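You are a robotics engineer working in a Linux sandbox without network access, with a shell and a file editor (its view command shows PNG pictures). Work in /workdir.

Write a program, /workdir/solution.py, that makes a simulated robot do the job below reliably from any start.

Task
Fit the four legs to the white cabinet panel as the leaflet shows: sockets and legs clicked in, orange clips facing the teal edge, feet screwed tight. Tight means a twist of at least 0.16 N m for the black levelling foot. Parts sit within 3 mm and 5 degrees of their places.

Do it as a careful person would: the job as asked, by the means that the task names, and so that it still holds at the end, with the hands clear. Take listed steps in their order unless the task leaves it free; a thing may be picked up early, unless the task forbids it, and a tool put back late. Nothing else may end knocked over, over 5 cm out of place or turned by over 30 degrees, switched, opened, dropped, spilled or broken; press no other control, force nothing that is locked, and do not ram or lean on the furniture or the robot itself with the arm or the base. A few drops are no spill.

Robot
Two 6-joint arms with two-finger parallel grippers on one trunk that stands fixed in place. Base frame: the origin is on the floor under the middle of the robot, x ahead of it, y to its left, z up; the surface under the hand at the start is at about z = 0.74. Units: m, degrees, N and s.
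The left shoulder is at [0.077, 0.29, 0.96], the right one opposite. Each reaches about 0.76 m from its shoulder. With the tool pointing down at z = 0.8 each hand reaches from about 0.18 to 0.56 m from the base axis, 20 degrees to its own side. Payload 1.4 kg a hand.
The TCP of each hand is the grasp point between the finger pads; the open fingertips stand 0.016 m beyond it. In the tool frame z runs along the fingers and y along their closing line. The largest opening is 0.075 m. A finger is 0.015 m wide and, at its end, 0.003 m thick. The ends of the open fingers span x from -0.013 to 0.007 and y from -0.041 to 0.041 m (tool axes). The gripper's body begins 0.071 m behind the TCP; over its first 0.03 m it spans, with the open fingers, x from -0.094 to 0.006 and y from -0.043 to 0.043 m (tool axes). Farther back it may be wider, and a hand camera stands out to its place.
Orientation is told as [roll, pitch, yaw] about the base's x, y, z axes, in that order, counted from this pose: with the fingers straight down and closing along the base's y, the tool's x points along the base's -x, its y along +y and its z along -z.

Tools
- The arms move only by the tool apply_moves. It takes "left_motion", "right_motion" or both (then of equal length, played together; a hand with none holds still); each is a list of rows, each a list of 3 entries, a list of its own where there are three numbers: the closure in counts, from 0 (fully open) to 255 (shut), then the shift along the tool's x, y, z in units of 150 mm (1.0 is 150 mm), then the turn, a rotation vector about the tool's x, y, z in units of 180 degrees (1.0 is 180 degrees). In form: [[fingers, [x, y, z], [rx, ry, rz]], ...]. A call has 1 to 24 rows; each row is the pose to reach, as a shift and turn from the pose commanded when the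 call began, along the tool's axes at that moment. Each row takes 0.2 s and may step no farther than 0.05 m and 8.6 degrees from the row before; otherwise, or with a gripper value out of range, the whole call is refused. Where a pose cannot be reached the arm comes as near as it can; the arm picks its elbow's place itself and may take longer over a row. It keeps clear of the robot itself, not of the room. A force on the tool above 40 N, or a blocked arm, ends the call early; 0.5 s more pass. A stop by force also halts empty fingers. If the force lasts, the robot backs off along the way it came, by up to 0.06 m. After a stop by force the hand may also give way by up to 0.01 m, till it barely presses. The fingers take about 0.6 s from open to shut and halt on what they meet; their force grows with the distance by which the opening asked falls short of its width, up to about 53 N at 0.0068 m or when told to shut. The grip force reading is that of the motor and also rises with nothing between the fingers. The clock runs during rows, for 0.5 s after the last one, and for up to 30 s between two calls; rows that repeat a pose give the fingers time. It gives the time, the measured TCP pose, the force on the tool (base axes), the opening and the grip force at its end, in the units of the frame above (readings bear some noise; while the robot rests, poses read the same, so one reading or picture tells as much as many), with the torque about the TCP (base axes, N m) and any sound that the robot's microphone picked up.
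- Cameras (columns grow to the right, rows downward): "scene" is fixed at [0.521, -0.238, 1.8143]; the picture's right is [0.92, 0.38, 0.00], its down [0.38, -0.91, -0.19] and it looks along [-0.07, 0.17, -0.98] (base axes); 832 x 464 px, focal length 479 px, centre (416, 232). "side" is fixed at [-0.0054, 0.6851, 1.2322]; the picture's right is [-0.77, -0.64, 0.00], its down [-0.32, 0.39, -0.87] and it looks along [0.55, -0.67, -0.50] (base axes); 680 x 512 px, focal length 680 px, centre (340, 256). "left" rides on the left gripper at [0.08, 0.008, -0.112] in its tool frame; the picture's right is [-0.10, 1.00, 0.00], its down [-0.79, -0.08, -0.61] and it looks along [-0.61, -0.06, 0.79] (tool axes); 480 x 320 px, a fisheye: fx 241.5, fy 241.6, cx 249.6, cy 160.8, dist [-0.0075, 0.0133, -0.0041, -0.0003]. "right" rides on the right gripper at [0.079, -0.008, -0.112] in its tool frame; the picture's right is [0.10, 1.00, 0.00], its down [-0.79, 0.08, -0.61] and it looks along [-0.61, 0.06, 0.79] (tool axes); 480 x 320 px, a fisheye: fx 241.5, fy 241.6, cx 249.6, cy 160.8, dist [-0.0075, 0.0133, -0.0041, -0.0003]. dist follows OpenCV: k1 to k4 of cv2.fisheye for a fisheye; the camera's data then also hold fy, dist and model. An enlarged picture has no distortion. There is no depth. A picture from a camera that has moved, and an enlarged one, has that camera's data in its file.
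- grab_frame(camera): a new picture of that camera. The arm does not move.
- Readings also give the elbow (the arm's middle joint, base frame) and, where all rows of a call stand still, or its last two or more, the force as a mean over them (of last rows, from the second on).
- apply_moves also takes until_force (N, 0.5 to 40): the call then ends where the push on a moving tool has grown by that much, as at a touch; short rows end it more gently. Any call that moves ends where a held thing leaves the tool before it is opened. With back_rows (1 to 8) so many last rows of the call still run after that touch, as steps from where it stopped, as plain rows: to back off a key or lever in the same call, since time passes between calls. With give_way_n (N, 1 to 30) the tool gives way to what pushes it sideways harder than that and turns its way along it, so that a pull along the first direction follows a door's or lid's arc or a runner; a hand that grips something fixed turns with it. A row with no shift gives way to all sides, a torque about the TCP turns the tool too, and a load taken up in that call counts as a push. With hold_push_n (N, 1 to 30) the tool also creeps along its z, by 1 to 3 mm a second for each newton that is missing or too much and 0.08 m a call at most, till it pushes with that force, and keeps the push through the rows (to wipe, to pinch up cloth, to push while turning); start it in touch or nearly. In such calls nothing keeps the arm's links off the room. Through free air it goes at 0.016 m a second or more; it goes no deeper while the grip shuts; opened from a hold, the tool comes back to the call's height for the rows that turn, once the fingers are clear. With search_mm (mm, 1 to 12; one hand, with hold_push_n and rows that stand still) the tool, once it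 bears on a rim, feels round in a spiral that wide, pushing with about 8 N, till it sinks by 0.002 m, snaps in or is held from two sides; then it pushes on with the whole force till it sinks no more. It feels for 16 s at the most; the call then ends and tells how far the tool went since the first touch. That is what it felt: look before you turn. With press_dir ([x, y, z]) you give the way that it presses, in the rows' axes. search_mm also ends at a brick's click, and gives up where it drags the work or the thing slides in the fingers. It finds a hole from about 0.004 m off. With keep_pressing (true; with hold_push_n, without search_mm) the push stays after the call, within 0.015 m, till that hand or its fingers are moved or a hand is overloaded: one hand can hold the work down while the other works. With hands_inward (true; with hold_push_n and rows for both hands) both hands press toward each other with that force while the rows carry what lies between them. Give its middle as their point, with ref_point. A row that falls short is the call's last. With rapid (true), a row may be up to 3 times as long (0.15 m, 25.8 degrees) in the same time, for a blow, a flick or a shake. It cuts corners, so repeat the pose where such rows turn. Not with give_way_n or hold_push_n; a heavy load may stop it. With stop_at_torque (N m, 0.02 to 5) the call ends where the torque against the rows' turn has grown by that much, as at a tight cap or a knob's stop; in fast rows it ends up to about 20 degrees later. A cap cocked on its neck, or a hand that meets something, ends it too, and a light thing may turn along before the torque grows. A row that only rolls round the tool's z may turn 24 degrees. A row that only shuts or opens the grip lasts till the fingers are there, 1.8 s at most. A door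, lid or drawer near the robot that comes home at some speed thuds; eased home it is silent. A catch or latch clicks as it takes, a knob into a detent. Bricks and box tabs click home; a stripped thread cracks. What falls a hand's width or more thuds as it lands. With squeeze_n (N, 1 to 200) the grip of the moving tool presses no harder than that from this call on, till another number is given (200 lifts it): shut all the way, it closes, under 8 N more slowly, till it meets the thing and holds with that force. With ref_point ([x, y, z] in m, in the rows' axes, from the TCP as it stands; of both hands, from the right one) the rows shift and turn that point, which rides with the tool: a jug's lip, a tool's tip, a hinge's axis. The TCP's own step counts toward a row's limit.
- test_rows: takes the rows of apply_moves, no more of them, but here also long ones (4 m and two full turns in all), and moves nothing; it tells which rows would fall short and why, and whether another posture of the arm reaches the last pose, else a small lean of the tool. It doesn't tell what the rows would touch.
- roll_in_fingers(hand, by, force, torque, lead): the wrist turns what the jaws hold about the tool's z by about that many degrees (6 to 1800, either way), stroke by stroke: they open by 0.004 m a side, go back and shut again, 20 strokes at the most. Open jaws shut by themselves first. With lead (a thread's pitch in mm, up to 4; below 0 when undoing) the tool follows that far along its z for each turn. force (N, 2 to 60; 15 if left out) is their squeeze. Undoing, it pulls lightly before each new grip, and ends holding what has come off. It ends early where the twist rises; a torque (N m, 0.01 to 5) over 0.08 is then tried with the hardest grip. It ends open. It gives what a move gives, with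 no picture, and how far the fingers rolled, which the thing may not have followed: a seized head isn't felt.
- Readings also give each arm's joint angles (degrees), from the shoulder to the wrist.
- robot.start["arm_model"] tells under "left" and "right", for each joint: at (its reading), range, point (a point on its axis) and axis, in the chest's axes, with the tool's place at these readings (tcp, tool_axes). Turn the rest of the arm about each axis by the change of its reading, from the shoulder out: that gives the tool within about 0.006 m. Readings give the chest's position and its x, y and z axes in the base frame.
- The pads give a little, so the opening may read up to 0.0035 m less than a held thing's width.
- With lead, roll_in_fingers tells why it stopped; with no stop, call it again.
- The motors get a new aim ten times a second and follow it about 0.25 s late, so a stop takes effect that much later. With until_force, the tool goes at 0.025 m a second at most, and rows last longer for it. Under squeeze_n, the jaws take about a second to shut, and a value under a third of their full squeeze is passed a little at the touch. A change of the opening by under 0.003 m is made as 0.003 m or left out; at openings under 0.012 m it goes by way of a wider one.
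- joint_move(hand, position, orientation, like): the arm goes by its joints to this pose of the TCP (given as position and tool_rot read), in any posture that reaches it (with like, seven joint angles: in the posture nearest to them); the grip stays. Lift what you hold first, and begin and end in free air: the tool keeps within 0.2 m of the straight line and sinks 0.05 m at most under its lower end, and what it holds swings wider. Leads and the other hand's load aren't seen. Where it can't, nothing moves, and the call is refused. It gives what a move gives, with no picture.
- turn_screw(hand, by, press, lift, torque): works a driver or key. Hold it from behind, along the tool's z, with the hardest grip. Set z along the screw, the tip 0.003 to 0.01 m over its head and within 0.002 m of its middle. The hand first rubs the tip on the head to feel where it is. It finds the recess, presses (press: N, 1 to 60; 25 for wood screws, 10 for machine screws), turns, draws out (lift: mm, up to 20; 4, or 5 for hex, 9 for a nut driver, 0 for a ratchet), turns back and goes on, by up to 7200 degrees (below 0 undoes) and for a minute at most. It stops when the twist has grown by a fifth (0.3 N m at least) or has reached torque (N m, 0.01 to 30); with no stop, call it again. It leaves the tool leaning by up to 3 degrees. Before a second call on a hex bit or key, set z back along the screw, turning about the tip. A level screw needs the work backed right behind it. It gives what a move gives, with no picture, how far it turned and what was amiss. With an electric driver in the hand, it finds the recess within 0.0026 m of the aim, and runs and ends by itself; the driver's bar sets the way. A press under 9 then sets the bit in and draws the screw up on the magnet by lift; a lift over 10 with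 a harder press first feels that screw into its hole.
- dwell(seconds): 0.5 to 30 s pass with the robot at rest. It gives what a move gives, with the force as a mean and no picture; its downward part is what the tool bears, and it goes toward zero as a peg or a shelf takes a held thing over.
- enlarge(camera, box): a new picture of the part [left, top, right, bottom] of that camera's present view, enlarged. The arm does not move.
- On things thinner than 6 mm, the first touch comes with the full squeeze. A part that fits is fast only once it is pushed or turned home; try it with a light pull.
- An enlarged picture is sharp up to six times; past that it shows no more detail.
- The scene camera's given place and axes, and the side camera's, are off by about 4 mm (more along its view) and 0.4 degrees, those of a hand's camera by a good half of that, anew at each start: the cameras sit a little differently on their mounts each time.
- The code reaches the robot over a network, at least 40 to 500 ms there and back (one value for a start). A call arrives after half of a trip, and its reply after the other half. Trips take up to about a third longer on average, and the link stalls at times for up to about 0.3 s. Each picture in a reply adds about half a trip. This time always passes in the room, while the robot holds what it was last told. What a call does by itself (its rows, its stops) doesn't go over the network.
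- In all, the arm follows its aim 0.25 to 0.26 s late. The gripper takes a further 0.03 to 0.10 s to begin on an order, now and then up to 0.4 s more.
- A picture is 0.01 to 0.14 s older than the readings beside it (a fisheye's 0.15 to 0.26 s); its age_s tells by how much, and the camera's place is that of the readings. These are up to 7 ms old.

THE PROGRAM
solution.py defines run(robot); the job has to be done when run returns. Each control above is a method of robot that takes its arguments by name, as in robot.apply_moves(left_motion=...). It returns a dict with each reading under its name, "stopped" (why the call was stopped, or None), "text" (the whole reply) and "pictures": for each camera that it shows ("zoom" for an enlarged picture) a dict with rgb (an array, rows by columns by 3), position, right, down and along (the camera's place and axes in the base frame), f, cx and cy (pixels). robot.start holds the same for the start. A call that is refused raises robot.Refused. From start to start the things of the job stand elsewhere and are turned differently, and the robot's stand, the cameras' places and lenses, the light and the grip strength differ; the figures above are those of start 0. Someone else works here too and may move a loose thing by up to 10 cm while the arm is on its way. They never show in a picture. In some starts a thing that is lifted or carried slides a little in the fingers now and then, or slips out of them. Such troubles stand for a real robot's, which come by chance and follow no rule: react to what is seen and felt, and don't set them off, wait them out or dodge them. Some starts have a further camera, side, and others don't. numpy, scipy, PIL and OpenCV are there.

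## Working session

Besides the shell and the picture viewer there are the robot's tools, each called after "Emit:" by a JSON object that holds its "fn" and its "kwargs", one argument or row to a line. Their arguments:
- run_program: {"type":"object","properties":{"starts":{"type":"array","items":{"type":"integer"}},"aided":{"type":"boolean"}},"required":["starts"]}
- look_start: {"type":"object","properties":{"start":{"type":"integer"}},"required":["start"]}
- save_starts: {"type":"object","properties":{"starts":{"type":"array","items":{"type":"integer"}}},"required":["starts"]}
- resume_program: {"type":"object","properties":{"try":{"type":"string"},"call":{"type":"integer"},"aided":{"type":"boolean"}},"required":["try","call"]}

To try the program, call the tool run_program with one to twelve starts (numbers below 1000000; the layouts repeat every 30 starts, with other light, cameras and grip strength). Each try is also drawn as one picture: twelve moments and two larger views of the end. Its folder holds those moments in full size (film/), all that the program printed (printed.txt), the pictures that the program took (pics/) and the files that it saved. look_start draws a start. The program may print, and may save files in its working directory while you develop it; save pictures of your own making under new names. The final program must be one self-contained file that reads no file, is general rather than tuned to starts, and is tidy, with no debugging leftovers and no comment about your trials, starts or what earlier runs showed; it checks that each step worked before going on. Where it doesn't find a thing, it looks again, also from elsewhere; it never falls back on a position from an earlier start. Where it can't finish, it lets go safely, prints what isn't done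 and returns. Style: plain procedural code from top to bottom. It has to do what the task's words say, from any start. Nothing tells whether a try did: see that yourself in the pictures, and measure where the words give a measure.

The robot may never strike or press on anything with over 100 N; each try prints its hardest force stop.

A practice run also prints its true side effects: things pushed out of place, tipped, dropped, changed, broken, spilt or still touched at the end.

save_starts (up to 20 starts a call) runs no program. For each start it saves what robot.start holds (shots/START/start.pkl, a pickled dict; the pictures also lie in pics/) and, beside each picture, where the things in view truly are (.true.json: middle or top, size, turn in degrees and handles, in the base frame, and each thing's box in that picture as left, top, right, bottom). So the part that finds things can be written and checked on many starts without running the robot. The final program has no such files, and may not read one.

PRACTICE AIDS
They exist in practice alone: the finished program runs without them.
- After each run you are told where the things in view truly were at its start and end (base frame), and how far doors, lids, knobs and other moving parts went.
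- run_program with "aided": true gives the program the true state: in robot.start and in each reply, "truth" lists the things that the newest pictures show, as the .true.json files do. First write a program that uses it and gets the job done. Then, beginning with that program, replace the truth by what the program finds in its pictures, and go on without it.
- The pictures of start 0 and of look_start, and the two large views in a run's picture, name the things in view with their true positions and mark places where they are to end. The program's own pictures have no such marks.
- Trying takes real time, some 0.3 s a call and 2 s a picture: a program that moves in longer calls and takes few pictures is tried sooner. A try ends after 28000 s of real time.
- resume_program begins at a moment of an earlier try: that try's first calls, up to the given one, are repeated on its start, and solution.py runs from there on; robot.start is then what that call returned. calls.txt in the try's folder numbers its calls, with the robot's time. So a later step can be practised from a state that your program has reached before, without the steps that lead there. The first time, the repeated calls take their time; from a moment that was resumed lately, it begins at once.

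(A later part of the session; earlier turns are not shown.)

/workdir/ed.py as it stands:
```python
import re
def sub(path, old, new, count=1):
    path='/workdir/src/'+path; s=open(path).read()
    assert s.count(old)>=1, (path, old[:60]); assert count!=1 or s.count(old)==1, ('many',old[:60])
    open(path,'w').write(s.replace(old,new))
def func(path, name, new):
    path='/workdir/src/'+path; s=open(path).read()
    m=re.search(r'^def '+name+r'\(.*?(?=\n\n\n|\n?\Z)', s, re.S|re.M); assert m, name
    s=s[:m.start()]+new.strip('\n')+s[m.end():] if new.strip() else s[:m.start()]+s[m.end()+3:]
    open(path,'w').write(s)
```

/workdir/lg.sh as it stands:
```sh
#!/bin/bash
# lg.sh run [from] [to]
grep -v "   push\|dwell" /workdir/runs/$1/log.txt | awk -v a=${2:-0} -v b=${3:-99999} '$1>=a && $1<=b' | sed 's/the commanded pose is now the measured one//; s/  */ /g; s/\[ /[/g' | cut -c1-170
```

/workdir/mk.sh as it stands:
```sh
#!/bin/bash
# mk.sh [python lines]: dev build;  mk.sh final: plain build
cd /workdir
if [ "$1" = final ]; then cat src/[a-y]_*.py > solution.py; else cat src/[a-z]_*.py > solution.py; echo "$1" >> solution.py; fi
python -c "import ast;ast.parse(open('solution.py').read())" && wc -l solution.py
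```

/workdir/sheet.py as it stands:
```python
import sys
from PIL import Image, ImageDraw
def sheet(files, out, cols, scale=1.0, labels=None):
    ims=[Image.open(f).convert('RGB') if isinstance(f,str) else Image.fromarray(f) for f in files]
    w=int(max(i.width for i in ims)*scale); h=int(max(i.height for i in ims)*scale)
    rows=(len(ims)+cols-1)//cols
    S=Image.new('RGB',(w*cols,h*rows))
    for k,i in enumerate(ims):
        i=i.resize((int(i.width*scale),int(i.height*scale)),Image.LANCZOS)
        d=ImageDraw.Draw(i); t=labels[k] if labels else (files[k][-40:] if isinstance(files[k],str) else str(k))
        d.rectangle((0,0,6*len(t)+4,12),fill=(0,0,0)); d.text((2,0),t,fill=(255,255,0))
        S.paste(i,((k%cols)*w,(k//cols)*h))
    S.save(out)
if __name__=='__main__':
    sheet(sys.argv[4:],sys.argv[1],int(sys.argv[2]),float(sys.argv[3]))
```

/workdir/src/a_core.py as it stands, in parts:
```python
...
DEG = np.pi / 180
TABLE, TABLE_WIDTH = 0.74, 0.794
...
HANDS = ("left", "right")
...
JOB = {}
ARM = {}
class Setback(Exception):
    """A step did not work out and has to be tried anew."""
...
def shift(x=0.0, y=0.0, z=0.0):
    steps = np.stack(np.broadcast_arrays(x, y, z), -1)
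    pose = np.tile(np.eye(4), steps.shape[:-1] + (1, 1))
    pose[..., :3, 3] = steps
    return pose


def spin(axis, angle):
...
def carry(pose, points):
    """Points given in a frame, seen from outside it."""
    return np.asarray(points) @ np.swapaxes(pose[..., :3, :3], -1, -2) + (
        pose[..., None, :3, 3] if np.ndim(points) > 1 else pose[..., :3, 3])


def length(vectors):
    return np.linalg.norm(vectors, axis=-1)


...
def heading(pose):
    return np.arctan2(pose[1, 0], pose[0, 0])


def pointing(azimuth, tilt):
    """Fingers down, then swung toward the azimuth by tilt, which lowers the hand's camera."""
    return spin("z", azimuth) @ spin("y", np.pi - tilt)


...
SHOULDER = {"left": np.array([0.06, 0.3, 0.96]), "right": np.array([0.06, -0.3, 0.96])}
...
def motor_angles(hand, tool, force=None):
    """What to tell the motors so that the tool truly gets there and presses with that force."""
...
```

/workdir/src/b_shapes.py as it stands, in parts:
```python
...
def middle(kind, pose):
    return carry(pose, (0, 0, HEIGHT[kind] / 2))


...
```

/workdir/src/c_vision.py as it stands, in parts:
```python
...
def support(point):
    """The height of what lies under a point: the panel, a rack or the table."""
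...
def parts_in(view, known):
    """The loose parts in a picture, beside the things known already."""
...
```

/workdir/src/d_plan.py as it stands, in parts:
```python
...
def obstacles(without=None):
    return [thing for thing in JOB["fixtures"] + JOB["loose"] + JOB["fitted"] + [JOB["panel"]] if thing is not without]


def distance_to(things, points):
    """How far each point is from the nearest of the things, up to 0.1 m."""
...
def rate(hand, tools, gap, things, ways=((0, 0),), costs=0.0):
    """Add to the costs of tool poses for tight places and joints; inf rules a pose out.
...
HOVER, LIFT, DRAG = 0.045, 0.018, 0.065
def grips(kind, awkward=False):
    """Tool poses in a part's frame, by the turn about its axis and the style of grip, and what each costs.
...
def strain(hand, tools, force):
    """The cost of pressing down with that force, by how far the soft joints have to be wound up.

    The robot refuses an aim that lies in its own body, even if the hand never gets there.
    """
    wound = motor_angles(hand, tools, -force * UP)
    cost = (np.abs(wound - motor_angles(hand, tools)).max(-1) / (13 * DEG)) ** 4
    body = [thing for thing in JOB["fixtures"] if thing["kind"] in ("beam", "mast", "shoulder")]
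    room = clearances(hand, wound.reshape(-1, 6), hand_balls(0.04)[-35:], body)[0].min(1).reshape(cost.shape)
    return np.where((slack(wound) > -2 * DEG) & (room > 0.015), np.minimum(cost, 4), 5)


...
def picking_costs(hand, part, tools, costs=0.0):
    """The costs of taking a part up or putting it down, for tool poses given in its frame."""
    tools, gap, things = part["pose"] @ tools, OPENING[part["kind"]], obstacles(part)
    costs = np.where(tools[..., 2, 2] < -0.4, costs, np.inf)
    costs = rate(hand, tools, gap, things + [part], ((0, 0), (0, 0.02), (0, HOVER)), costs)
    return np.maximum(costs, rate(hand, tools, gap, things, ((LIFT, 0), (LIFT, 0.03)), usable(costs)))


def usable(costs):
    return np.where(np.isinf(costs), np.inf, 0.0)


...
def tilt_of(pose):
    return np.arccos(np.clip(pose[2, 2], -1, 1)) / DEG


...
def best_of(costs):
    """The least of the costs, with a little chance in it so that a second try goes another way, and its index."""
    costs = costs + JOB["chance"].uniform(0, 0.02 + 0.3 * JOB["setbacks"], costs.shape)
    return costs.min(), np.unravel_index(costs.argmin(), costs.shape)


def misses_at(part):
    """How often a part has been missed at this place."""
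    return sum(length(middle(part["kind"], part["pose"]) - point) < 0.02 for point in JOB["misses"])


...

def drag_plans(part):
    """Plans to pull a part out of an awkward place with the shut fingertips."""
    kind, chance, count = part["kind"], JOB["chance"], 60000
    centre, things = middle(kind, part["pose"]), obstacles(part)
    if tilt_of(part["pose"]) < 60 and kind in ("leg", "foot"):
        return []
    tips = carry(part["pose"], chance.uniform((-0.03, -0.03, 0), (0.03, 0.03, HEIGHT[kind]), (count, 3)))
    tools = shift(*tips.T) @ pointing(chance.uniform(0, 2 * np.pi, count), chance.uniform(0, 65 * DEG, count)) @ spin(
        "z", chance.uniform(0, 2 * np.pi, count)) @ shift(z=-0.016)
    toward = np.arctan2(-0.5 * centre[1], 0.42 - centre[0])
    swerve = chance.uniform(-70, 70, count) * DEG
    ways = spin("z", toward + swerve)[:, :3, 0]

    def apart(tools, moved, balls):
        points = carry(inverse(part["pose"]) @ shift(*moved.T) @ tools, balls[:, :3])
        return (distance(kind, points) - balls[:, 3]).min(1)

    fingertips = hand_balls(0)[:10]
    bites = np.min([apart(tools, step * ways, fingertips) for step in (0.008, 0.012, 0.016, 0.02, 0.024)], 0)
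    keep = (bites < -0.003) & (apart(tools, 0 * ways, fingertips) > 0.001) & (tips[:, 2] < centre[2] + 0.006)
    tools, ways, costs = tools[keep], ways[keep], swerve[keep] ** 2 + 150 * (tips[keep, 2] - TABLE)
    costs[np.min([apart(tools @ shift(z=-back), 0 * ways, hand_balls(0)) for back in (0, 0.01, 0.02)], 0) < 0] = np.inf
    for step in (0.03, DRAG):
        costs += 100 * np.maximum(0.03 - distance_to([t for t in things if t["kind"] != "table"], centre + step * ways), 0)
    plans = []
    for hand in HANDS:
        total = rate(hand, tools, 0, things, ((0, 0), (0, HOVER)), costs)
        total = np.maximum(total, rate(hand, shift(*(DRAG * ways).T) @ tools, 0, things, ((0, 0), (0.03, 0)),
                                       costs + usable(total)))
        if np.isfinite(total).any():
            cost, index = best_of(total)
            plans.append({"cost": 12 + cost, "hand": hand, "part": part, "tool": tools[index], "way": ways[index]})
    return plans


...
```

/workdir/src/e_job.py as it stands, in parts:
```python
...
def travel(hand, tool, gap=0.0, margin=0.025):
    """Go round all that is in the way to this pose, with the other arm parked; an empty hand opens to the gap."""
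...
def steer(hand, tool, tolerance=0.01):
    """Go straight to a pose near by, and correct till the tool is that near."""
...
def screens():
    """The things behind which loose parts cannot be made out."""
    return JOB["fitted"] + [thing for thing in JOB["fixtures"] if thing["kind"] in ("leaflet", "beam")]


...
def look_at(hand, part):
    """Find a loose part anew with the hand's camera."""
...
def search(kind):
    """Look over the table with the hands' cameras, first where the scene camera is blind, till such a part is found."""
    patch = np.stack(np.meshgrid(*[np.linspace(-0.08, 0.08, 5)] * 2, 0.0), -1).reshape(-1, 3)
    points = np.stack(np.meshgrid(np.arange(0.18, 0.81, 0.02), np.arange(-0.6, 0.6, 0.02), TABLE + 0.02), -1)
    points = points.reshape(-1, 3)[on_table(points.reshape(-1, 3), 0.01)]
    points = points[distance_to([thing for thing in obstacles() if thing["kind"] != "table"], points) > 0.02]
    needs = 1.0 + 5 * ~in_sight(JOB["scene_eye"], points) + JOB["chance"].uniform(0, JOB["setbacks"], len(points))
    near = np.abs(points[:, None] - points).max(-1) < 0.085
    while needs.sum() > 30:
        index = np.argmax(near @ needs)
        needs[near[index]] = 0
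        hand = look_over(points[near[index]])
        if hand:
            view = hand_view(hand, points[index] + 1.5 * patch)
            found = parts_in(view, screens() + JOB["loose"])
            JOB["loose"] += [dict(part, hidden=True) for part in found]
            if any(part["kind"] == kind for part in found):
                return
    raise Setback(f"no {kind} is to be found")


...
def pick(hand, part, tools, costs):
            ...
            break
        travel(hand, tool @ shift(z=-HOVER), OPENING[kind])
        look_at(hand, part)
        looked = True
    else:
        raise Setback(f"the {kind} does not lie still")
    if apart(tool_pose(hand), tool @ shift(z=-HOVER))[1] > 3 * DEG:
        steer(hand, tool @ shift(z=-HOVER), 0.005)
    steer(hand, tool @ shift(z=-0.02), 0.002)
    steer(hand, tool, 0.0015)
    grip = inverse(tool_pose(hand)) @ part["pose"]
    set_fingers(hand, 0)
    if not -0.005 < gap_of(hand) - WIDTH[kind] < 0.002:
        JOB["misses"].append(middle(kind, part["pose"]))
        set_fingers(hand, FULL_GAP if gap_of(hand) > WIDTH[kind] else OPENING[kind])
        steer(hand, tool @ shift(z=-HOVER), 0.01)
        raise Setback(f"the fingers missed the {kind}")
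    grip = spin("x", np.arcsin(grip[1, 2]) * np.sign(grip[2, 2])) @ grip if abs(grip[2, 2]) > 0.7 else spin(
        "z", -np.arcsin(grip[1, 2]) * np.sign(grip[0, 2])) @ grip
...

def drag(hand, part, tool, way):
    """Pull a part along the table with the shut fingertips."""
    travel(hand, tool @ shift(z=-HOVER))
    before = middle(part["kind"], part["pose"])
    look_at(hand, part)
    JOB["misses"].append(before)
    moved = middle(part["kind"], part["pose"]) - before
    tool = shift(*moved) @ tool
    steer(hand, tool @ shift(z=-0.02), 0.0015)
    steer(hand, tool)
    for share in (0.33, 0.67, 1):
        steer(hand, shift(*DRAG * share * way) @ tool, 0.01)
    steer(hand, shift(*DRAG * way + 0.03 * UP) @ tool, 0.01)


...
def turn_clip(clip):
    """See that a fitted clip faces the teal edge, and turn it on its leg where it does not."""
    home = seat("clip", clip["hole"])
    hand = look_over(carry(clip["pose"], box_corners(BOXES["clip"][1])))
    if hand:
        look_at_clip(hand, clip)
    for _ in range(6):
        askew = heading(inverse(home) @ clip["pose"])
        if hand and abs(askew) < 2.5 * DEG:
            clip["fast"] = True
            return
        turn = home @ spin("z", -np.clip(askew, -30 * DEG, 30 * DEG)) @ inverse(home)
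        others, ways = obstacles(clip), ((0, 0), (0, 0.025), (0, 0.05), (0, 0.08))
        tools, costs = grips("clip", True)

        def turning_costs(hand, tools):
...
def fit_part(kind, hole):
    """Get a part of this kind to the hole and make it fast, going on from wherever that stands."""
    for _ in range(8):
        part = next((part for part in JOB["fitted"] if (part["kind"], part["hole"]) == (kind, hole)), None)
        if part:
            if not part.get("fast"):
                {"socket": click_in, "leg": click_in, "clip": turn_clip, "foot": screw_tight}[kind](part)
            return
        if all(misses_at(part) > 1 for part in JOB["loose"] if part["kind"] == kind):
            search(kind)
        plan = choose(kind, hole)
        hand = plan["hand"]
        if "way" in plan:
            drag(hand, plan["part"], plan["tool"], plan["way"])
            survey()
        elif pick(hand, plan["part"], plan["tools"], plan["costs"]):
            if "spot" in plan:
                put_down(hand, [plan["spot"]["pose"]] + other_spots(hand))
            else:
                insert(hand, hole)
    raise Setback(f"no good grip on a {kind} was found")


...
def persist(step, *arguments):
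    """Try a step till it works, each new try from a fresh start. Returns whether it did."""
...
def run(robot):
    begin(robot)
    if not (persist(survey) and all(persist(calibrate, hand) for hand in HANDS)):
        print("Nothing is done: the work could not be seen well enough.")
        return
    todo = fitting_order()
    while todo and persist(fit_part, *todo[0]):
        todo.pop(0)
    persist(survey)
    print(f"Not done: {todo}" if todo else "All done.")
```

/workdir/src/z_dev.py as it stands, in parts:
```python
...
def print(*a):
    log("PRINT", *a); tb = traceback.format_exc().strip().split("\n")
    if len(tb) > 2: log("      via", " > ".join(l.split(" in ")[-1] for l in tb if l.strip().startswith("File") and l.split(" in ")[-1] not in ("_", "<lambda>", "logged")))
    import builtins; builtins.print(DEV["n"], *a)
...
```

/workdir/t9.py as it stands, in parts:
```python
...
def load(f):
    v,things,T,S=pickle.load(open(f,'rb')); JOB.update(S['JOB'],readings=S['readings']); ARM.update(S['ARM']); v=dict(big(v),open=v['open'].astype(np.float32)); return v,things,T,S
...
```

Emit:
{"fn": "resume_program", "kwargs": {
  "try": "029_start0",
  "call": 593,
  "aided": true
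}}

```text
start 0: the program ran to its end; ended at 1142 s after 143 calls; force stops 0; side effects: none; picture: runs/031_start0/film.png
truly, at the start (base frame, m): white cabinet panel middle [0.452, -0.03, 0.749], turned -90.0 degrees; orange plinth clip middle [0.747, 0.214, 0.748], turned -70.0 degrees; orange plinth clip middle [0.66, -0.362, 0.748], turned -156.0 degrees; black leg socket middle [0.421, 0.191, 0.764], turned -82.0 degrees; grey cabinet leg middle [0.302, 0.321, 0.756], turned 141.0 degrees; black levelling foot middle [0.542, 0.313, 0.757], turned -110.0 degrees; black leg socket middle [0.44, -0.247, 0.764], turned -90.0 degrees; grey cabinet leg middle [0.34, -0.398, 0.756], turned -73.0 degrees; black levelling foot middle [0.268, -0.184, 0.757], turned 81.0 degrees; black leg socket middle [0.573, 0.201, 0.76], turned -158.0 degrees; grey cabinet leg middle [0.304, 0.194, 0.756], turned -56.0 degrees; black levelling foot middle [0.274, 0.101, 0.757], turned 166.0 degrees; black leg socket middle [0.584, -0.243, 0.76], turned -147.0 degrees; grey cabinet leg middle [0.473, -0.359, 0.756], turned -105.0 degrees; black levelling foot middle [0.327, -0.294, 0.757], turned -22.0 degrees; socket rack middle [0.485, -0.247, 0.748], turned -90.0 degrees
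truly, at the end (base frame, m): white cabinet panel middle [0.449, -0.025, 0.749], turned -92.0 degrees; orange plinth clip middle [0.747, 0.214, 0.748], turned -70.0 degrees; orange plinth clip middle [0.629, -0.335, 0.748], turned -162.0 degrees; black leg socket middle [0.532, 0.077, 0.766], turned -53.0 degrees; grey cabinet leg middle [0.373, -0.127, 0.813], turned 143.0 degrees; black levelling foot middle [0.532, 0.077, 0.859], turned -47.0 degrees; black leg socket middle [0.523, -0.133, 0.766], turned -84.0 degrees; grey cabinet leg middle [0.382, 0.083, 0.813], turned -151.0 degrees; black levelling foot middle [0.268, -0.184, 0.757], turned 81.0 degrees; black leg socket middle [0.373, -0.127, 0.766], turned 87.0 degrees; grey cabinet leg middle [0.532, 0.077, 0.813], turned 117.0 degrees; black levelling foot middle [0.274, 0.101, 0.757], turned 166.0 degrees; black leg socket middle [0.382, 0.083, 0.766], turned -160.0 degrees; grey cabinet leg middle [0.523, -0.133, 0.813], turned -157.0 degrees; black levelling foot middle [0.327, -0.294, 0.757], turned -22.0 degrees; shelf pin box middle [0.324, -0.668, 0.903], turned -86.0 degrees
```

```bash
cd /workdir && ./lg.sh 031_start0; tail -40 runs/031_start0/calls.txt | cut -c1-150 | head -5
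```

```text
593 STEP ('foot', 0) t 101
593 plan left 0.7 [547.1 309.1 756.6] tilt 1 
596 look_at share 0.98 found 124 moved [0.5 0.6 0.7] 2deg err[2.1 -0.5 0.3] tilt 1/0
602 shut 0.0546 tilt 29
605 in_hand share 1.00 found 77 moved [1.3 -0.4 -1.7] [-0.3 1.1 0.2] err[1.2 2.5 1.5] tilt 3/1
607 in_hand share 0.97 found 77 moved [-0.8 0. 0.7] [-0.1 -0.4 0.1] err[0.6 -3.2 1.3] tilt 0/2
608 at_hole share 1.00 found 47 moved [1.9 -2.2 0.2] [0. -0.1 -0.1] | leg 0.78 148 top [0.5 0.3 0.6] tilt 0.6
611 enters True [-2.2 1.6 -9.3] tilt 31
612 sinks True [-2. 0.5 -0. ]
617 at_hole share 1.00 found 33 moved [1.5 -3.2 -0.3] [-0.2 -0.1 -0. ] | foot 0.80 125 top [1.1 0.8 0.4] tilt 0.6
624 stroke 127 z 885.2 T -0.09 F [9.3 -1. 7.2]
631 stroke 127 z 880.0 T -0.05 F [-1.6 1.4 3.6]
641 stroke 126 z 885.9 T 0.07 F [5.9 -0.4 5.8]
649 stroke 127 z 879.3 T 0.04 F [5.2 0.6 5.7]
657 stroke 127 z 879.6 T 0.03 F [5.6 0.9 4.7]
664 stroke 127 z 876.4 T -0.05 F [15. -2.1 5.8]
674 stroke 127 z 874.6 T -0.02 F [7.5 0.2 6.3]
682 stroke 83 z 874.8 T 0.06 F [-3.4 1. 3.6]
692 stroke 43 z 874.6 T 0.14 F [-2.1 0.1 5.9]
699 stroke 43 z 873.0 T 0.18 F [-2.6 1.5 3.3]
706 ! stopped in row 19 (left hand): the torque grew by the amount asked; 
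707 stroke 34 z 872.7 T -0.03 F [0.2 -0.2 0.4]
714 ! stopped in row 8 (left hand): the torque grew by the amount asked; 
715 stroke 10 z 873.7 T -0.01 F [0.6 0.2 0.1]
722 ! stopped in row 2 (left hand): the torque grew by the amount asked; 
723 stroke 1 z 873.2 T -0.16 F [-0.7 0.2 -0.1]
727 turned 1101
727 STEP () t 350
736 survey ccfff panel [456. -27.7] 177.4 off [4. -2.6 0. ]
736 END t 363
697 1078.6 s apply_moves
698 1079.5 s apply_moves
699 1086.8 s apply_moves
700 1087.9 s apply_moves
701 1089.5 s apply_moves
```

View /workdir/runs/031_start0/film.png

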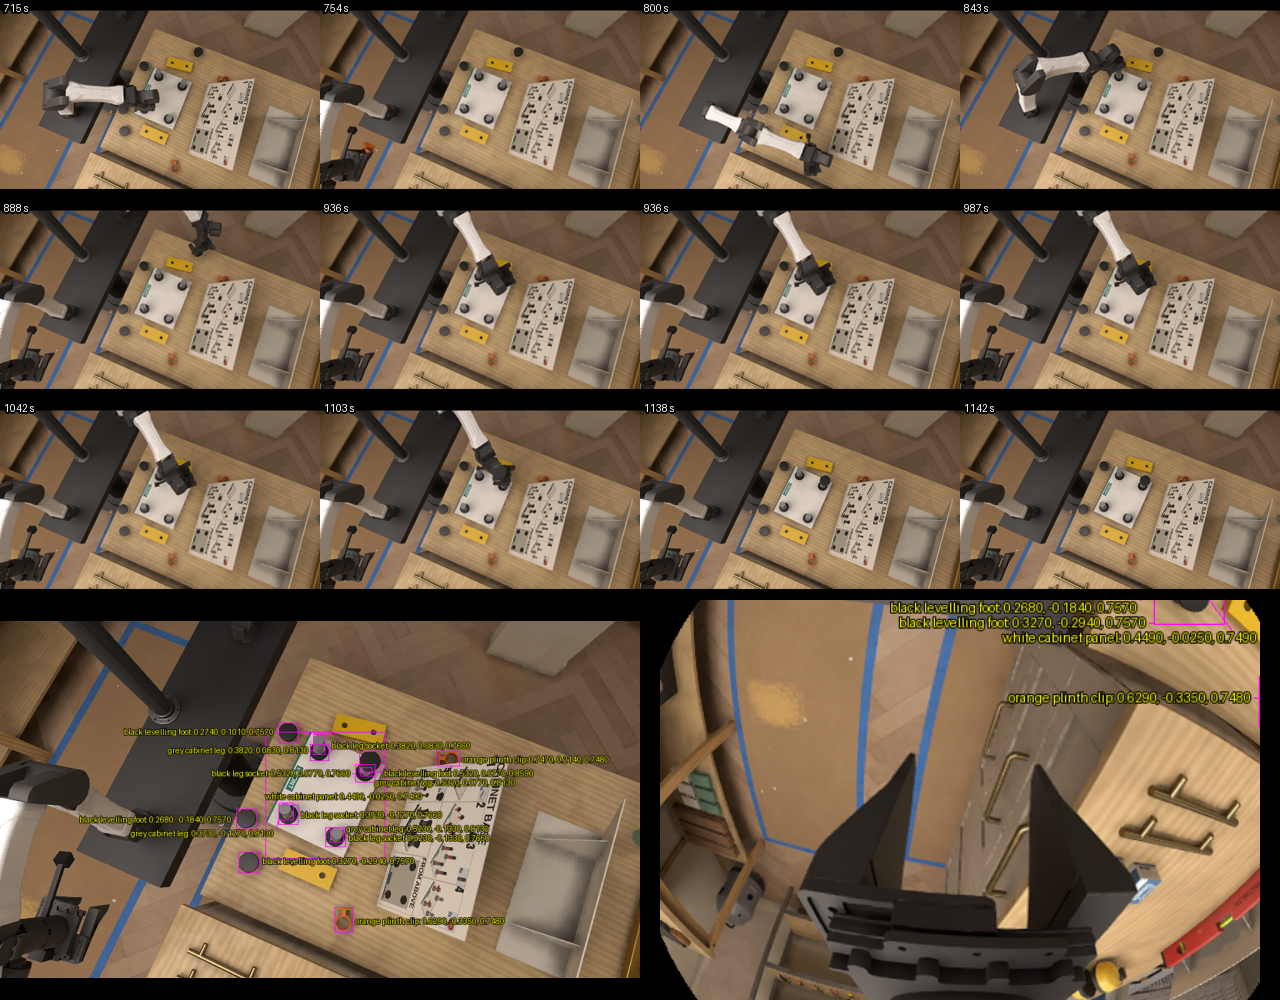

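```bash
cd /workdir && cat plansim.py offl.py && python - <<'EOF'
import pickle
L=pickle.load(open('v/layouts.pkl','rb'))
print(type(L), list(L[0].keys()) if isinstance(L[0],dict) else L[0][:2])
EOF
```

```text
from offl import *
L=pickle.load(open('v/layouts.pkl','rb'))
for s in map(int,sys.argv[1:]):
    JOB.update(L[s],fitted=[],misses=[],setbacks=0,chance=np.random.default_rng(0))
    for h in HANDS: ARM[h]={'errors':np.zeros(24)}
    out=[]; t0=time.time()
    for kind in ('socket','leg','clip','foot'):
        holes=[2,3] if kind=='clip' else range(4)
        holes=sorted(holes,key=lambda k:-min(length(seat(kind,k)[:2,3]-SHOULDER[h][:2]) for h in HANDS))
        for hole in holes:
            txt=kind[0]+':'
            for n in range(5):
                try: plan=choose(kind,hole)
                except Setback as e:
                    txt+='FAIL'+str([np.round(middle(kind,p['pose'])[:2],2).tolist() for p in JOB['loose'] if p['kind']==kind]); JOB['fitted'].append({'kind':kind,'pose':seat(kind,hole)}); break
                txt+=f"{plan['cost']:.0f}"; part=plan['part']
                if 'way' in plan: part['pose']=shift(*plan['way']*0.045)@part['pose']; txt+='D'
                elif 'spot' in plan: part['pose']=plan['spot']['pose']; txt+='>'
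                else: JOB['loose']=[p for p in JOB['loose'] if p is not part]; JOB['fitted'].append({'kind':kind,'pose':seat(kind,hole)}); break
            out.append(txt)
    print(s,' '.join(out),round(time.time()-t0),'s',flush=True)
import pickle,glob,sys,time
from sheet import sheet
for f in sorted(glob.glob('/workdir/src/[a-y]_*.py')): exec(open(f).read())
np.set_printoptions(precision=4,suppress=True,linewidth=150)
def big(v): return dict({k:x for k,x in v.items() if k not in('grey','panel','clip','open')},rgb=v['rgb'].astype(np.float32))
def draw(view,things,im=None,col=(0,255,0),sc=1):
    im=np.ascontiguousarray(view['rgb'].astype(np.uint8)) if im is None else im
    for t in things:
        if t['kind'] in HEIGHT or t['kind']=='panel':
            for p in visible_edges(view,t['kind'],t['pose'],0.003)[1]*sc: cv2.circle(im,(int(p[0]),int(p[1])),0,col,-1)
            if t['kind']=='leg': p=project(view,carry(t['pose'],(0,0,0.085)))*sc; cv2.circle(im,(int(p[0]),int(p[1])),3,(255,0,0),-1)
        elif t['kind'] in BOXES:
            cv2.polylines(im,[(project(view,carry(t['pose'],top_corners(t['kind'])))*sc).astype(np.int32)],True,(0,255,255),1)
    return im
KIND={'socket':'black leg socket','leg':'grey cabinet leg','clip':'orange plinth clip','foot':'black levelling foot'}
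def mosaic(D):
    whole=big(D['whole']); zoom=D['tiles'][0]['f']/whole['f']
    view = {"rgb": cv2.resize(whole["rgb"], None, fx=zoom, fy=zoom), "pose": whole["pose"], "f": whole["f"] * zoom, "centre": whole["centre"] * zoom, "hidden": []}
    for t in D['tiles']: paste(view,big(t))
    return view
def true_of(T,part):
    c=middle(part['kind'],part['pose']) if part['kind']!='clip' else carry(part['pose'],(0.009,0,0.008))
    t=min([t for t in T if t['name'] in KIND.values()],key=lambda t:length(np.array(t['centre'])-c))
    return t,c-t['centre']
<class 'dict'> ['panel', 'fixtures', 'table', 'loose']
```

```bash
cd /workdir && cat > t18.py <<'EOF'
from offl import *
L=pickle.load(open('v/layouts.pkl','rb'))
for h in HANDS: ARM[h]={'errors':np.zeros(24)}
for s in range(30):
    JOB.update(L[s],fitted=[],misses=[],setbacks=0,chance=np.random.default_rng(0))
    loose=list(JOB['loose'])
    for part in loose:
        k=part['kind']
        order=['socket','leg','clip','foot']
        JOB['loose']=[p for p in loose if order.index(p['kind'])>order.index(k) or p is part]
        g=grips(k,True)
        c=min(picking_costs(h,part,*g).min() for h in HANDS)
        if c>4:
            fx=JOB['fixtures']; keep=JOB['loose']
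            JOB['loose']=[part]; JOB['fixtures']=[f for f in fx if f['kind'] in('table','beam','mast','shoulder')]
            c2=min(picking_costs(h,part,*g).min() for h in HANDS)
            JOB['fixtures']=fx; JOB['loose']=keep
            m=middle(k,part['pose'])
            near=sorted([(round(float(distance_to([t],m[None])[0]),3),t['kind']) for t in obstacles(part) if t['kind']!='table'])[:2]
            print(s,k,m.round(3),f"tilt {tilt_of(part['pose']):.0f} head {heading(part['pose'])/DEG:.0f} reach {min(length((m-SHOULDER[h])[:2]) for h in HANDS):.3f} cost {c:.1f} free {c2:.1f}",near,flush=True)
EOF
time python t18.py
```

```text
1 clip [ 0.746 -0.185  0.748] tilt 0 head -86 reach 0.696 cost inf free inf [(0.061, 'leaflet'), (0.1, 'beam')]
5 foot [ 0.777 -0.383  0.757] tilt 0 head -142 reach 0.722 cost 6.6 free 6.6 [(0.1, 'beam'), (0.1, 'cabinet')]
7 leg [0.178 0.095 0.756] tilt 90 head -76 reach 0.237 cost 4.1 free 4.1 [(0.046, 'beam'), (0.051, 'panel')]
8 leg [0.727 0.001 0.756] tilt 90 head 97 reach 0.731 cost inf free inf [(0.052, 'panel'), (0.066, 'leaflet')]
8 clip [ 0.764 -0.406  0.748] tilt 0 head -158 reach 0.712 cost inf free inf [(0.1, 'beam'), (0.1, 'cabinet')]
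14 clip [0.767 0.36  0.748] tilt 0 head -148 reach 0.709 cost inf free inf [(0.1, 'beam'), (0.1, 'cabinet')]
17 clip [ 0.634 -0.355  0.748] tilt 0 head -180 reach 0.577 cost inf free 0.1 [(0.037, 'cabinet'), (0.1, 'beam')]
21 leg [ 0.203 -0.38   0.756] tilt 90 head 133 reach 0.164 cost 6.9 free 1.0 [(0.058, 'beam'), (0.063, 'cabinet')]
25 leg [ 0.294 -0.361  0.756] tilt 90 head -118 reach 0.242 cost 9.6 free 0.0 [(0.031, 'cabinet'), (0.053, 'foot')]
26 leg [0.723 0.377 0.756] tilt 90 head 97 reach 0.667 cost 10.0 free 10.0 [(0.1, 'beam'), (0.1, 'cabinet')]
real	1m3.031s
user	1m31.255s
sys	0m1.791s
```

```bash
cd /workdir && cat > e1.py <<'EOF'
from ed import *
func('d_plan.py','drag_plans','''
def drag_plans(part):
    """Plans to pull a part out of an awkward place with the shut fingertips, set behind it or into its ring."""
    kind, chance, count = part["kind"], JOB["chance"], 40000
    centre, things = middle(kind, part["pose"]), obstacles(part)
    if kind == "leg" and not 60 < tilt_of(part["pose"]) < 120:
        return []
    swerve = chance.uniform(-80, 80, count) * DEG
    ways = spin("z", np.arctan2(-0.5 * centre[1], 0.42 - centre[0]) + swerve)[:, :3, 0]
    tips = centre + chance.uniform(-0.036, 0.036, (count, 1)) * part["pose"][:3, 2] * (kind == "leg")
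    tips -= ways * chance.uniform(0, 0.012 if kind == "clip" else 0.05, (count, 1))
    tips[:, 2] = chance.uniform(support(centre)[0] + 0.003, centre[2] + 0.004, count)
    tools = shift(*tips.T) @ pointing(chance.uniform(-90, 90, count) * DEG, chance.uniform(0, 65, count) * DEG)
    tools = tools @ spin("z", chance.uniform(-120, 120, count) * DEG) @ shift(z=-0.016)
    costs = swerve**2 + 200 * (tips[:, 2] - TABLE) + 3 * np.abs(ways @ part["pose"][:3, 2])
    for step in (0.025, DRAG - 0.01):
        room = distance_to([thing for thing in things if thing["kind"] != "table"], centre + step * ways)
        costs += 100 * np.maximum(0.04 - room, 0)
    plans = []
    for hand in HANDS:
        total = rate(hand, tools, 0, things + [part], ((0, 0), (0, 0.015), (0, HOVER)), costs)
        total = np.maximum(total, rate(hand, shift(*(DRAG * ways).T) @ tools, 0, things, ((0, 0), (0, 0.03)),
                                       costs + usable(total)))
        if np.isfinite(total).any():
            cost, index = best_of(total)
            plans.append({"cost": 12 + cost, "hand": hand, "part": part, "tool": tools[index], "way": ways[index]})
    return plans
''')
func('e_job.py','drag','''
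def drag(hand, part, tool, way):
    """Pull a part along the table with the shut fingertips."""
    travel(hand, tool @ shift(z=-HOVER))
    before = middle(part["kind"], part["pose"])
    look_at(hand, part)
    tool = shift(*(middle(part["kind"], part["pose"]) - before)[:2]) @ tool
    steer(hand, tool @ shift(z=-0.02), 0.0015)
    steer(hand, tool, 0.002)
    for share in (0.1, 0.3, 0.6, 1):
        pulled = shift(*DRAG * share * way) @ tool
        steer(hand, pulled, 0.004)
    steer(hand, shift(*-0.004 * way) @ pulled @ shift(z=-0.03))
''')
sub('e_job.py','''            found = parts_in(view, screens() + JOB["loose"])
            JOB["loose"] += [dict(part, hidden=True) for part in found]
            if any(part["kind"] == kind for part in found):
                return
    raise Setback(f"no {kind} is to be found")''','''            found = [dict(part, hidden=True) for part in parts_in(view, screens() + JOB["loose"])
                     if part["kind"] == kind and part["share"] > 0.78]
            JOB["loose"] += found
            if found:
                return''')
sub('e_job.py','''    for _ in range(8):
        part = next(''','''    for turn in range(8):
        part = next(''')
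sub('e_job.py','''        if all(misses_at(part) > 1 for part in JOB["loose"] if part["kind"] == kind):
            search(kind)''','''        if not any(part["kind"] == kind for part in JOB["loose"]) or (JOB["setbacks"] % 4, turn) == (3, 0):
            search(kind)''')
sub('e_job.py','''    steer(hand, tool @ shift(z=-0.02), 0.002)
    steer(hand, tool, 0.0015)
    grip =''','''    if kind == "clip":
        tool = shift(z=-0.002) @ tool
    steer(hand, tool @ shift(z=-0.02), 0.002)
    steer(hand, tool, 0.0015)
    grip =''')
sub('e_job.py','''in range(6):
        try:''','''in range(9):
        try:''')
sub('e_job.py','''    while todo and persist(fit_part, *todo[0]):
        todo.pop(0)
    persist(survey)
''','''    while todo and persist(fit_part, *todo[0]):
        todo.pop(0)
    for part in JOB["fitted"]:
        if part["kind"] == "clip" and not todo and not persist(turn_clip, part):
            todo.append(("clip", part["hole"]))
    persist(survey)
''')
sub('z_dev.py','''        persist(survey)
    except Key''','''        for part in JOB["fitted"]:
            if part["kind"] == "clip" and not todo: persist(turn_clip, part)
        persist(survey)
    except Key''')
EOF
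python e1.py && cat > t19.py <<'EOF'
from offl import *
L=pickle.load(open('v/layouts.pkl','rb'))
for h in HANDS: ARM[h]={'errors':np.zeros(24)}
for s,k,xy in [(0,'clip',(.747,.214)),(1,'clip',(.746,-.185)),(8,'clip',(.764,-.406)),(14,'clip',(.767,.36)),(17,'clip',(.634,-.355)),(8,'leg',(.727,0)),(25,'leg',(.294,-.361)),(26,'leg',(.723,.377)),(5,'foot',(.777,-.383))]:
    JOB.update(L[s],fitted=[],misses=[],setbacks=0,chance=np.random.default_rng(0))
    part=min([p for p in JOB['loose'] if p['kind']==k],key=lambda p:length(middle(k,p['pose'])[:2]-xy))
    order=['socket','leg','clip','foot']
    JOB['loose']=[p for p in JOB['loose'] if order.index(p['kind'])>order.index(k) or p is part]
    t0=time.time(); P=drag_plans(part)
    print(s,k,middle(k,part['pose']),len(P),round(time.time()-t0,1))
    for p in P:
        T=p['tool']; q=motor_angles(p['hand'],T)
        print('   ',p['hand'],f"{p['cost']:.1f} tilt {np.arccos(-T[2,2])/DEG:.0f}",'q',(q/DEG).round(),'tip',((carry(T,(0,0,.016))-middle(k,part['pose']))*1000).round(),'way',p['way'][:2].round(2))
EOF
python t19.py
```

```text
0 clip [0.7555 0.2171 0.748 ] 1 0.6
    left 17.4 tilt 55 q [ -3.  80.  42.   2.   4. -51.] tip [10.  0.  4.] way [-1.   -0.02]
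1 clip [ 0.7464 -0.185   0.748 ] 1 0.5
    right 15.9 tilt 51 q [  9.  83.  31.  14.  -5. -17.] tip [ 9. -3.  3.] way [-0.93  0.36]
8 clip [ 0.7643 -0.4056  0.748 ] 1 0.4
    right 18.5 tilt 55 q [ -8.  87.  26.  10.  -7. -36.] tip [11. -1.  3.] way [-1.    0.06]
14 clip [0.7666 0.3598 0.748 ] 1 0.5
    left 16.3 tilt 54 q [ 4. 84. 32.  8.  5. 47.] tip [10.  2.  3.] way [-0.99 -0.16]
17 clip [ 0.634 -0.355  0.748] 1 1.3
    right 13.7 tilt 33 q [-0. 67. 53. 32. 19.  5.] tip [ 3. -4.  0.] way [-0.67  0.74]
8 leg [0.727 0.001 0.756] 2 0.4
    left 19.7 tilt 53 q [-20.  79.  44.   6. -20. -72.] tip [ 7. 82. -8.] way [-0.23 -0.97]
    right 22.7 tilt 53 q [20. 88. 25. 15. 16. 75.] tip [ 21. -62.  -3.] way [-0.46  0.89]
25 leg [ 0.294 -0.361  0.756] 2 1.9
    left 19.2 tilt 54 q [-72.  75.  48.   2.   9.  18.] tip [-29.  -2.  -3.] way [0.91 0.42]
    right 18.3 tilt 35 q [  6.  11. 152.  13.  35.  73.] tip [-26.  11.  -2.] way [0.97 0.23]
26 leg [0.723 0.377 0.756] 1 0.5
    left 17.0 tilt 52 q [ 15.  71.  64.  -8.  -6. -83.] tip [ 5. 82. -9.] way [-0.18 -0.98]
5 foot [ 0.777 -0.383  0.757] 1 0.3
    right 18.4 tilt 58 q [ -8.  78.  53.  -8.  21. 101.] tip [ -8. -43.  -4.] way [0.19 0.98]
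```

```bash
cd /workdir && python - <<'EOF'
import pickle
for n in (690,750):
    S=pickle.load(open(f'runs/029_start0/state_{n:04d}.pkl','rb'))
    print(n,[(p['kind'],p['hole'],p.get('fast')) for p in S['JOB']['fitted'] if p['kind']=='clip'],[(p['kind'],p['pose'][:2,3].round(2).tolist(),p.get('hidden')) for p in S['JOB']['loose']])
EOF
./mk.sh 'DEV.update(resume="/workdir/runs/029_start0/state_0690.pkl", stop=900)'
```

```text
690 [('clip', 2, True)] [('leg', [0.57, -0.1], True), ('leg', [0.43, -0.18], True), ('leg', [0.33, 0.11], True), ('clip', [0.75, 0.21], None), ('foot', [0.33, -0.3], None), ('foot', [0.27, -0.19], None), ('foot', [0.55, 0.31], None), ('foot', [0.28, 0.1], None)]
750 [('clip', 2, True)] [('leg', [0.57, -0.1], True), ('leg', [0.43, -0.18], True), ('leg', [0.33, 0.11], True), ('leg', [0.48, 0.11], True), ('foot', [0.32, -0.13], True), ('clip', [0.75, 0.21], None), ('foot', [0.33, -0.3], None), ('foot', [0.27, -0.19], None), ('foot', [0.55, 0.31], None), ('foot', [0.28, 0.1], None)]
1956 solution.py
```

Emit:
{"fn": "resume_program", "kwargs": {
  "try": "029_start0",
  "call": 690,
  "aided": true
}}

```text
start 0: the program ran to its end; ended at 1677 s after 334 calls; force stops 0; side effects: none; picture: runs/032_start0/film.png
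truly, at the start (base frame, m): white cabinet panel middle [0.452, -0.03, 0.749], turned -90.0 degrees; orange plinth clip middle [0.747, 0.214, 0.748], turned -70.0 degrees; orange plinth clip middle [0.66, -0.362, 0.748], turned -156.0 degrees; black leg socket middle [0.421, 0.191, 0.764], turned -82.0 degrees; grey cabinet leg middle [0.302, 0.321, 0.756], turned 141.0 degrees; black levelling foot middle [0.542, 0.313, 0.757], turned -110.0 degrees; black leg socket middle [0.44, -0.247, 0.764], turned -90.0 degrees; grey cabinet leg middle [0.34, -0.398, 0.756], turned -73.0 degrees; black levelling foot middle [0.268, -0.184, 0.757], turned 81.0 degrees; black leg socket middle [0.573, 0.201, 0.76], turned -158.0 degrees; grey cabinet leg middle [0.304, 0.194, 0.756], turned -56.0 degrees; black levelling foot middle [0.274, 0.101, 0.757], turned 166.0 degrees; black leg socket middle [0.584, -0.243, 0.76], turned -147.0 degrees; grey cabinet leg middle [0.473, -0.359, 0.756], turned -105.0 degrees; black levelling foot middle [0.327, -0.294, 0.757], turned -22.0 degrees; socket rack middle [0.485, -0.247, 0.748], turned -90.0 degrees
truly, at the end (base frame, m): white cabinet panel middle [0.455, -0.028, 0.749], turned -91.0 degrees; orange plinth clip middle [0.69, 0.21, 0.748], turned -54.0 degrees; orange plinth clip middle [0.372, -0.131, 0.794], turned -91.0 degrees; black leg socket middle [0.535, 0.076, 0.766], turned -51.0 degrees; grey cabinet leg middle [0.382, -0.132, 0.813], turned 145.0 degrees; black levelling foot middle [0.535, 0.076, 0.859], turned -65.0 degrees; black leg socket middle [0.532, -0.134, 0.766], turned -82.0 degrees; grey cabinet leg middle [0.385, 0.078, 0.813], turned -149.0 degrees; black levelling foot middle [0.268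, -0.184, 0.757], turned 81.0 degrees; black leg socket middle [0.382, -0.132, 0.766], turned 88.0 degrees; grey cabinet leg middle [0.535, 0.076, 0.813], turned 119.0 degrees; black levelling foot middle [0.274, 0.101, 0.757], turned 166.0 degrees; black leg socket middle [0.385, 0.078, 0.766], turned -159.0 degrees; grey cabinet leg middle [0.532, -0.134, 0.813], turned -156.0 degrees; black levelling foot middle [0.532, -0.134, 0.859], turned -18.0 degrees; socket rack middle [0.485, -0.247, 0.748], turned -90.0 degrees
```

```bash
cd /workdir; ./lg.sh 032_start0
```

```text
690 STEP ('clip', 3) t 94
690 plan left 16.9 [753.1 207.9 747.6] tilt 3 drag
693 look_at share 1.00 found 109 moved [0.7 -0.6 -0.7] 3deg err[4.3 -1.7 -1.5] tilt 0/0 head -0.2
720 survey ccfffflll panel [458.5 -32.6] 179.5 off [3.5 -2.6 0. ]
720 plan right 1.0 [635.1 -347.5 748.3] tilt 1 
724 look_at share 0.94 found 140 moved [0.1 -0.2 -1.2] 1deg err[-0. -1.5 -1. ] tilt 1/0 head -0.6
729 shut 0.042 tilt 39
732 in_hand share 0.98 found 81 moved [-0.7 1.7 1. ] [-0.6 0.1 -1. ] err[0.4 -1.6 0. ] tilt 1/1 head -1.6
734 in_hand share 0.96 found 77 moved [-1.6 -1.6 -0.4] [-0.6 0.1 -0.3] err[-0.5 1.1 -1. ] tilt 1/1 head -0.5
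735 at_hole share 1.00 found 68 moved [-1.9 -0.5 -0.1] [-0.1 0. 0. ] | leg 0.72 133 top [-0.3 -0.3 0.6] tilt 0.6
740 enters True [-0.7 0.6 -4.9] tilt 38
744 sinks True [0.4 0.8 0.2]
751 at_clip panel 1.00 49 clip 0.98 66 askew -1.0 [-0.4 0.2 27.7] err[0.6 -0.5 -0.4] tilt 1/0 head -1.4
751 STEP ('foot', 0) t 179
751 plan left 0.7 [547.1 309. 756.6] tilt 1 
754 look_at share 0.97 found 125 moved [1. 1.7 0.9] 3deg err[2.5 0.3 0.5] tilt 2/0
763 shut 0.0549 tilt 28
766 in_hand share 0.99 found 76 moved [-0.1 -0.5 -1.2] [-0.2 1.1 0.1] err[3.1 4.3 2.2] tilt 3/0
768 in_hand share 0.97 found 77 moved [-0.3 0.2 -0.3] [-0.3 -0.5 0.2] err[-1.7 -0.9 1.2] tilt 0/2
769 at_hole share 1.00 found 53 moved [-1. -2.2 -0. ] [0. 0. -0.1] | leg 0.77 145 top [0.3 -0.7 0.1] tilt 0.4
773 enters True [-2.2 1.9 -8.7] tilt 31
774 sinks True [-2.3 1.4 0.9]
779 at_hole share 1.00 found 34 moved [1.2 -2.8 -0.3] [-0.2 -0.1 0.1] | foot 0.84 120 top [1.2 1. 0.4] tilt 0.5
786 stroke 128 z 880.8 T -0.01 F [4.9 -0.1 5.5]
796 stroke 127 z 885.7 T -0.05 F [8.2 0.1 8.7]
806 stroke 127 z 880.2 T -0.04 F [6.9 -0.1 6.8]
816 stroke 126 z 884.2 T -0.02 F [8.6 0.8 7.7]
823 stroke 126 z 879.3 T -0.01 F [7.5 -0.1 6.2]
830 stroke 127 z 876.4 T -0.04 F [8.3 0.6 6.1]
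839 stroke 126 z 874.9 T 0.04 F [-0.9 1.4 4.3]
849 stroke 82 z 874.1 T 0.08 F [-2.5 2.5 3.4]
856 stroke 44 z 874.3 T 0.05 F [1.2 -0.7 3.9]
863 stroke 42 z 874.3 T 0.12 F [-3.7 1.8 3.4]
873 ! stopped in row 19 (left hand): the torque grew by the amount asked; 
874 stroke 34 z 874.4 T -0.02 F [1.6 0.1 0.4]
881 ! stopped in row 3 (left hand): the torque grew by the amount asked; 
882 stroke 2 z 874.9 T -0.13 F [-1.6 1.7 -0.4]
886 turned 1092
886 STEP ('foot', 1) t 499
886 plan right 0.4 [329.4 -295.9 756.6] tilt 2 
891 look_at share 1.00 found 110 moved [0.3 -1. 1.2] 1deg err[-0.9 -0.4 0.8] tilt 2/0
898 shut 0.0543 tilt 13
901 in_hand share 1.00 found 71 moved [0.3 -0.8 -1.9] [0.3 0.5 -0.1] err[-1.4 -1.1 2.1] tilt 2/1
903 in_hand share 1.00 found 71 moved [0.3 -0. -0.2] [0.1 0.2 -0. ] err[0.2 -0.1 1.4] tilt 0/3
904 at_hole share 1.00 found 49 moved [5.7 7.1 1. ] [-0.2 -0.1 0.4] | leg 0.74 88 top [0.3 0.5 0.4] tilt 0.7
911 enters True [-1.2 -1.1 -10.3] tilt 16
912 sinks True [-1.9 -1.4 -0.6]
917 at_hole share 0.98 found 89 moved [4. 3.8 -1.1] [0.1 0.1 -0.2] | foot 1.00 61 top [-0.1 0.2 -0.6] tilt 1.5
924 stroke 112 z 882.8 T 0.06 F [-2.9 -1.9 2.3]
931 stroke 111 z 881.6 T 0.12 F [-0.4 -1.5 1.6]
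938 stroke 112 z 879.9 T 0.02 F [-2.7 -1.5 -0.3]
945 stroke 112 z 879.5 T -0.02 F [-3.3 -1.5 2.6]
952 stroke 112 z 875.9 T -0.02 F [-2.7 -2.2 0.2]
959 stroke 112 z 876.2 T 0.06 F [-3.4 -1. 1.9]
969 stroke 111 z 873.7 T 0.14 F [-8.7 -4.5 1.5]
976 stroke 112 z 872.9 T 0.05 F [-2.6 -2.3 1.8]
985 stroke 73 z 871.6 T 0.09 F [3.5 0. 3.5]
994 stroke 43 z 874.4 T -0.01 F [-3.4 -1.8 2.9]
1001 stroke 42 z 871.6 T 0.16 F [1.8 -0.4 3.6]
1011 ! stopped in row 8 (right hand): the torque grew by the amount asked; 
1012 stroke 13 z 871.5 T 0.04 F [2.7 0.4 0.5]
1019 ! stopped in row 6 (right hand): the torque grew by the amount asked; 
1020 stroke 8 z 871.3 T -0.03 F [0.6 0.2 -0.3]
1024 turned 1079
1024 STEP ('foot', 2) t 787
1024 END t 787
```

```bash
cd /workdir && ./mk.sh '' ; df -h . | tail -1; du -sh runs
```

```text
1956 solution.py
/dev/vda        252G  2.7G   79G   4% /
1.2G	runs
```

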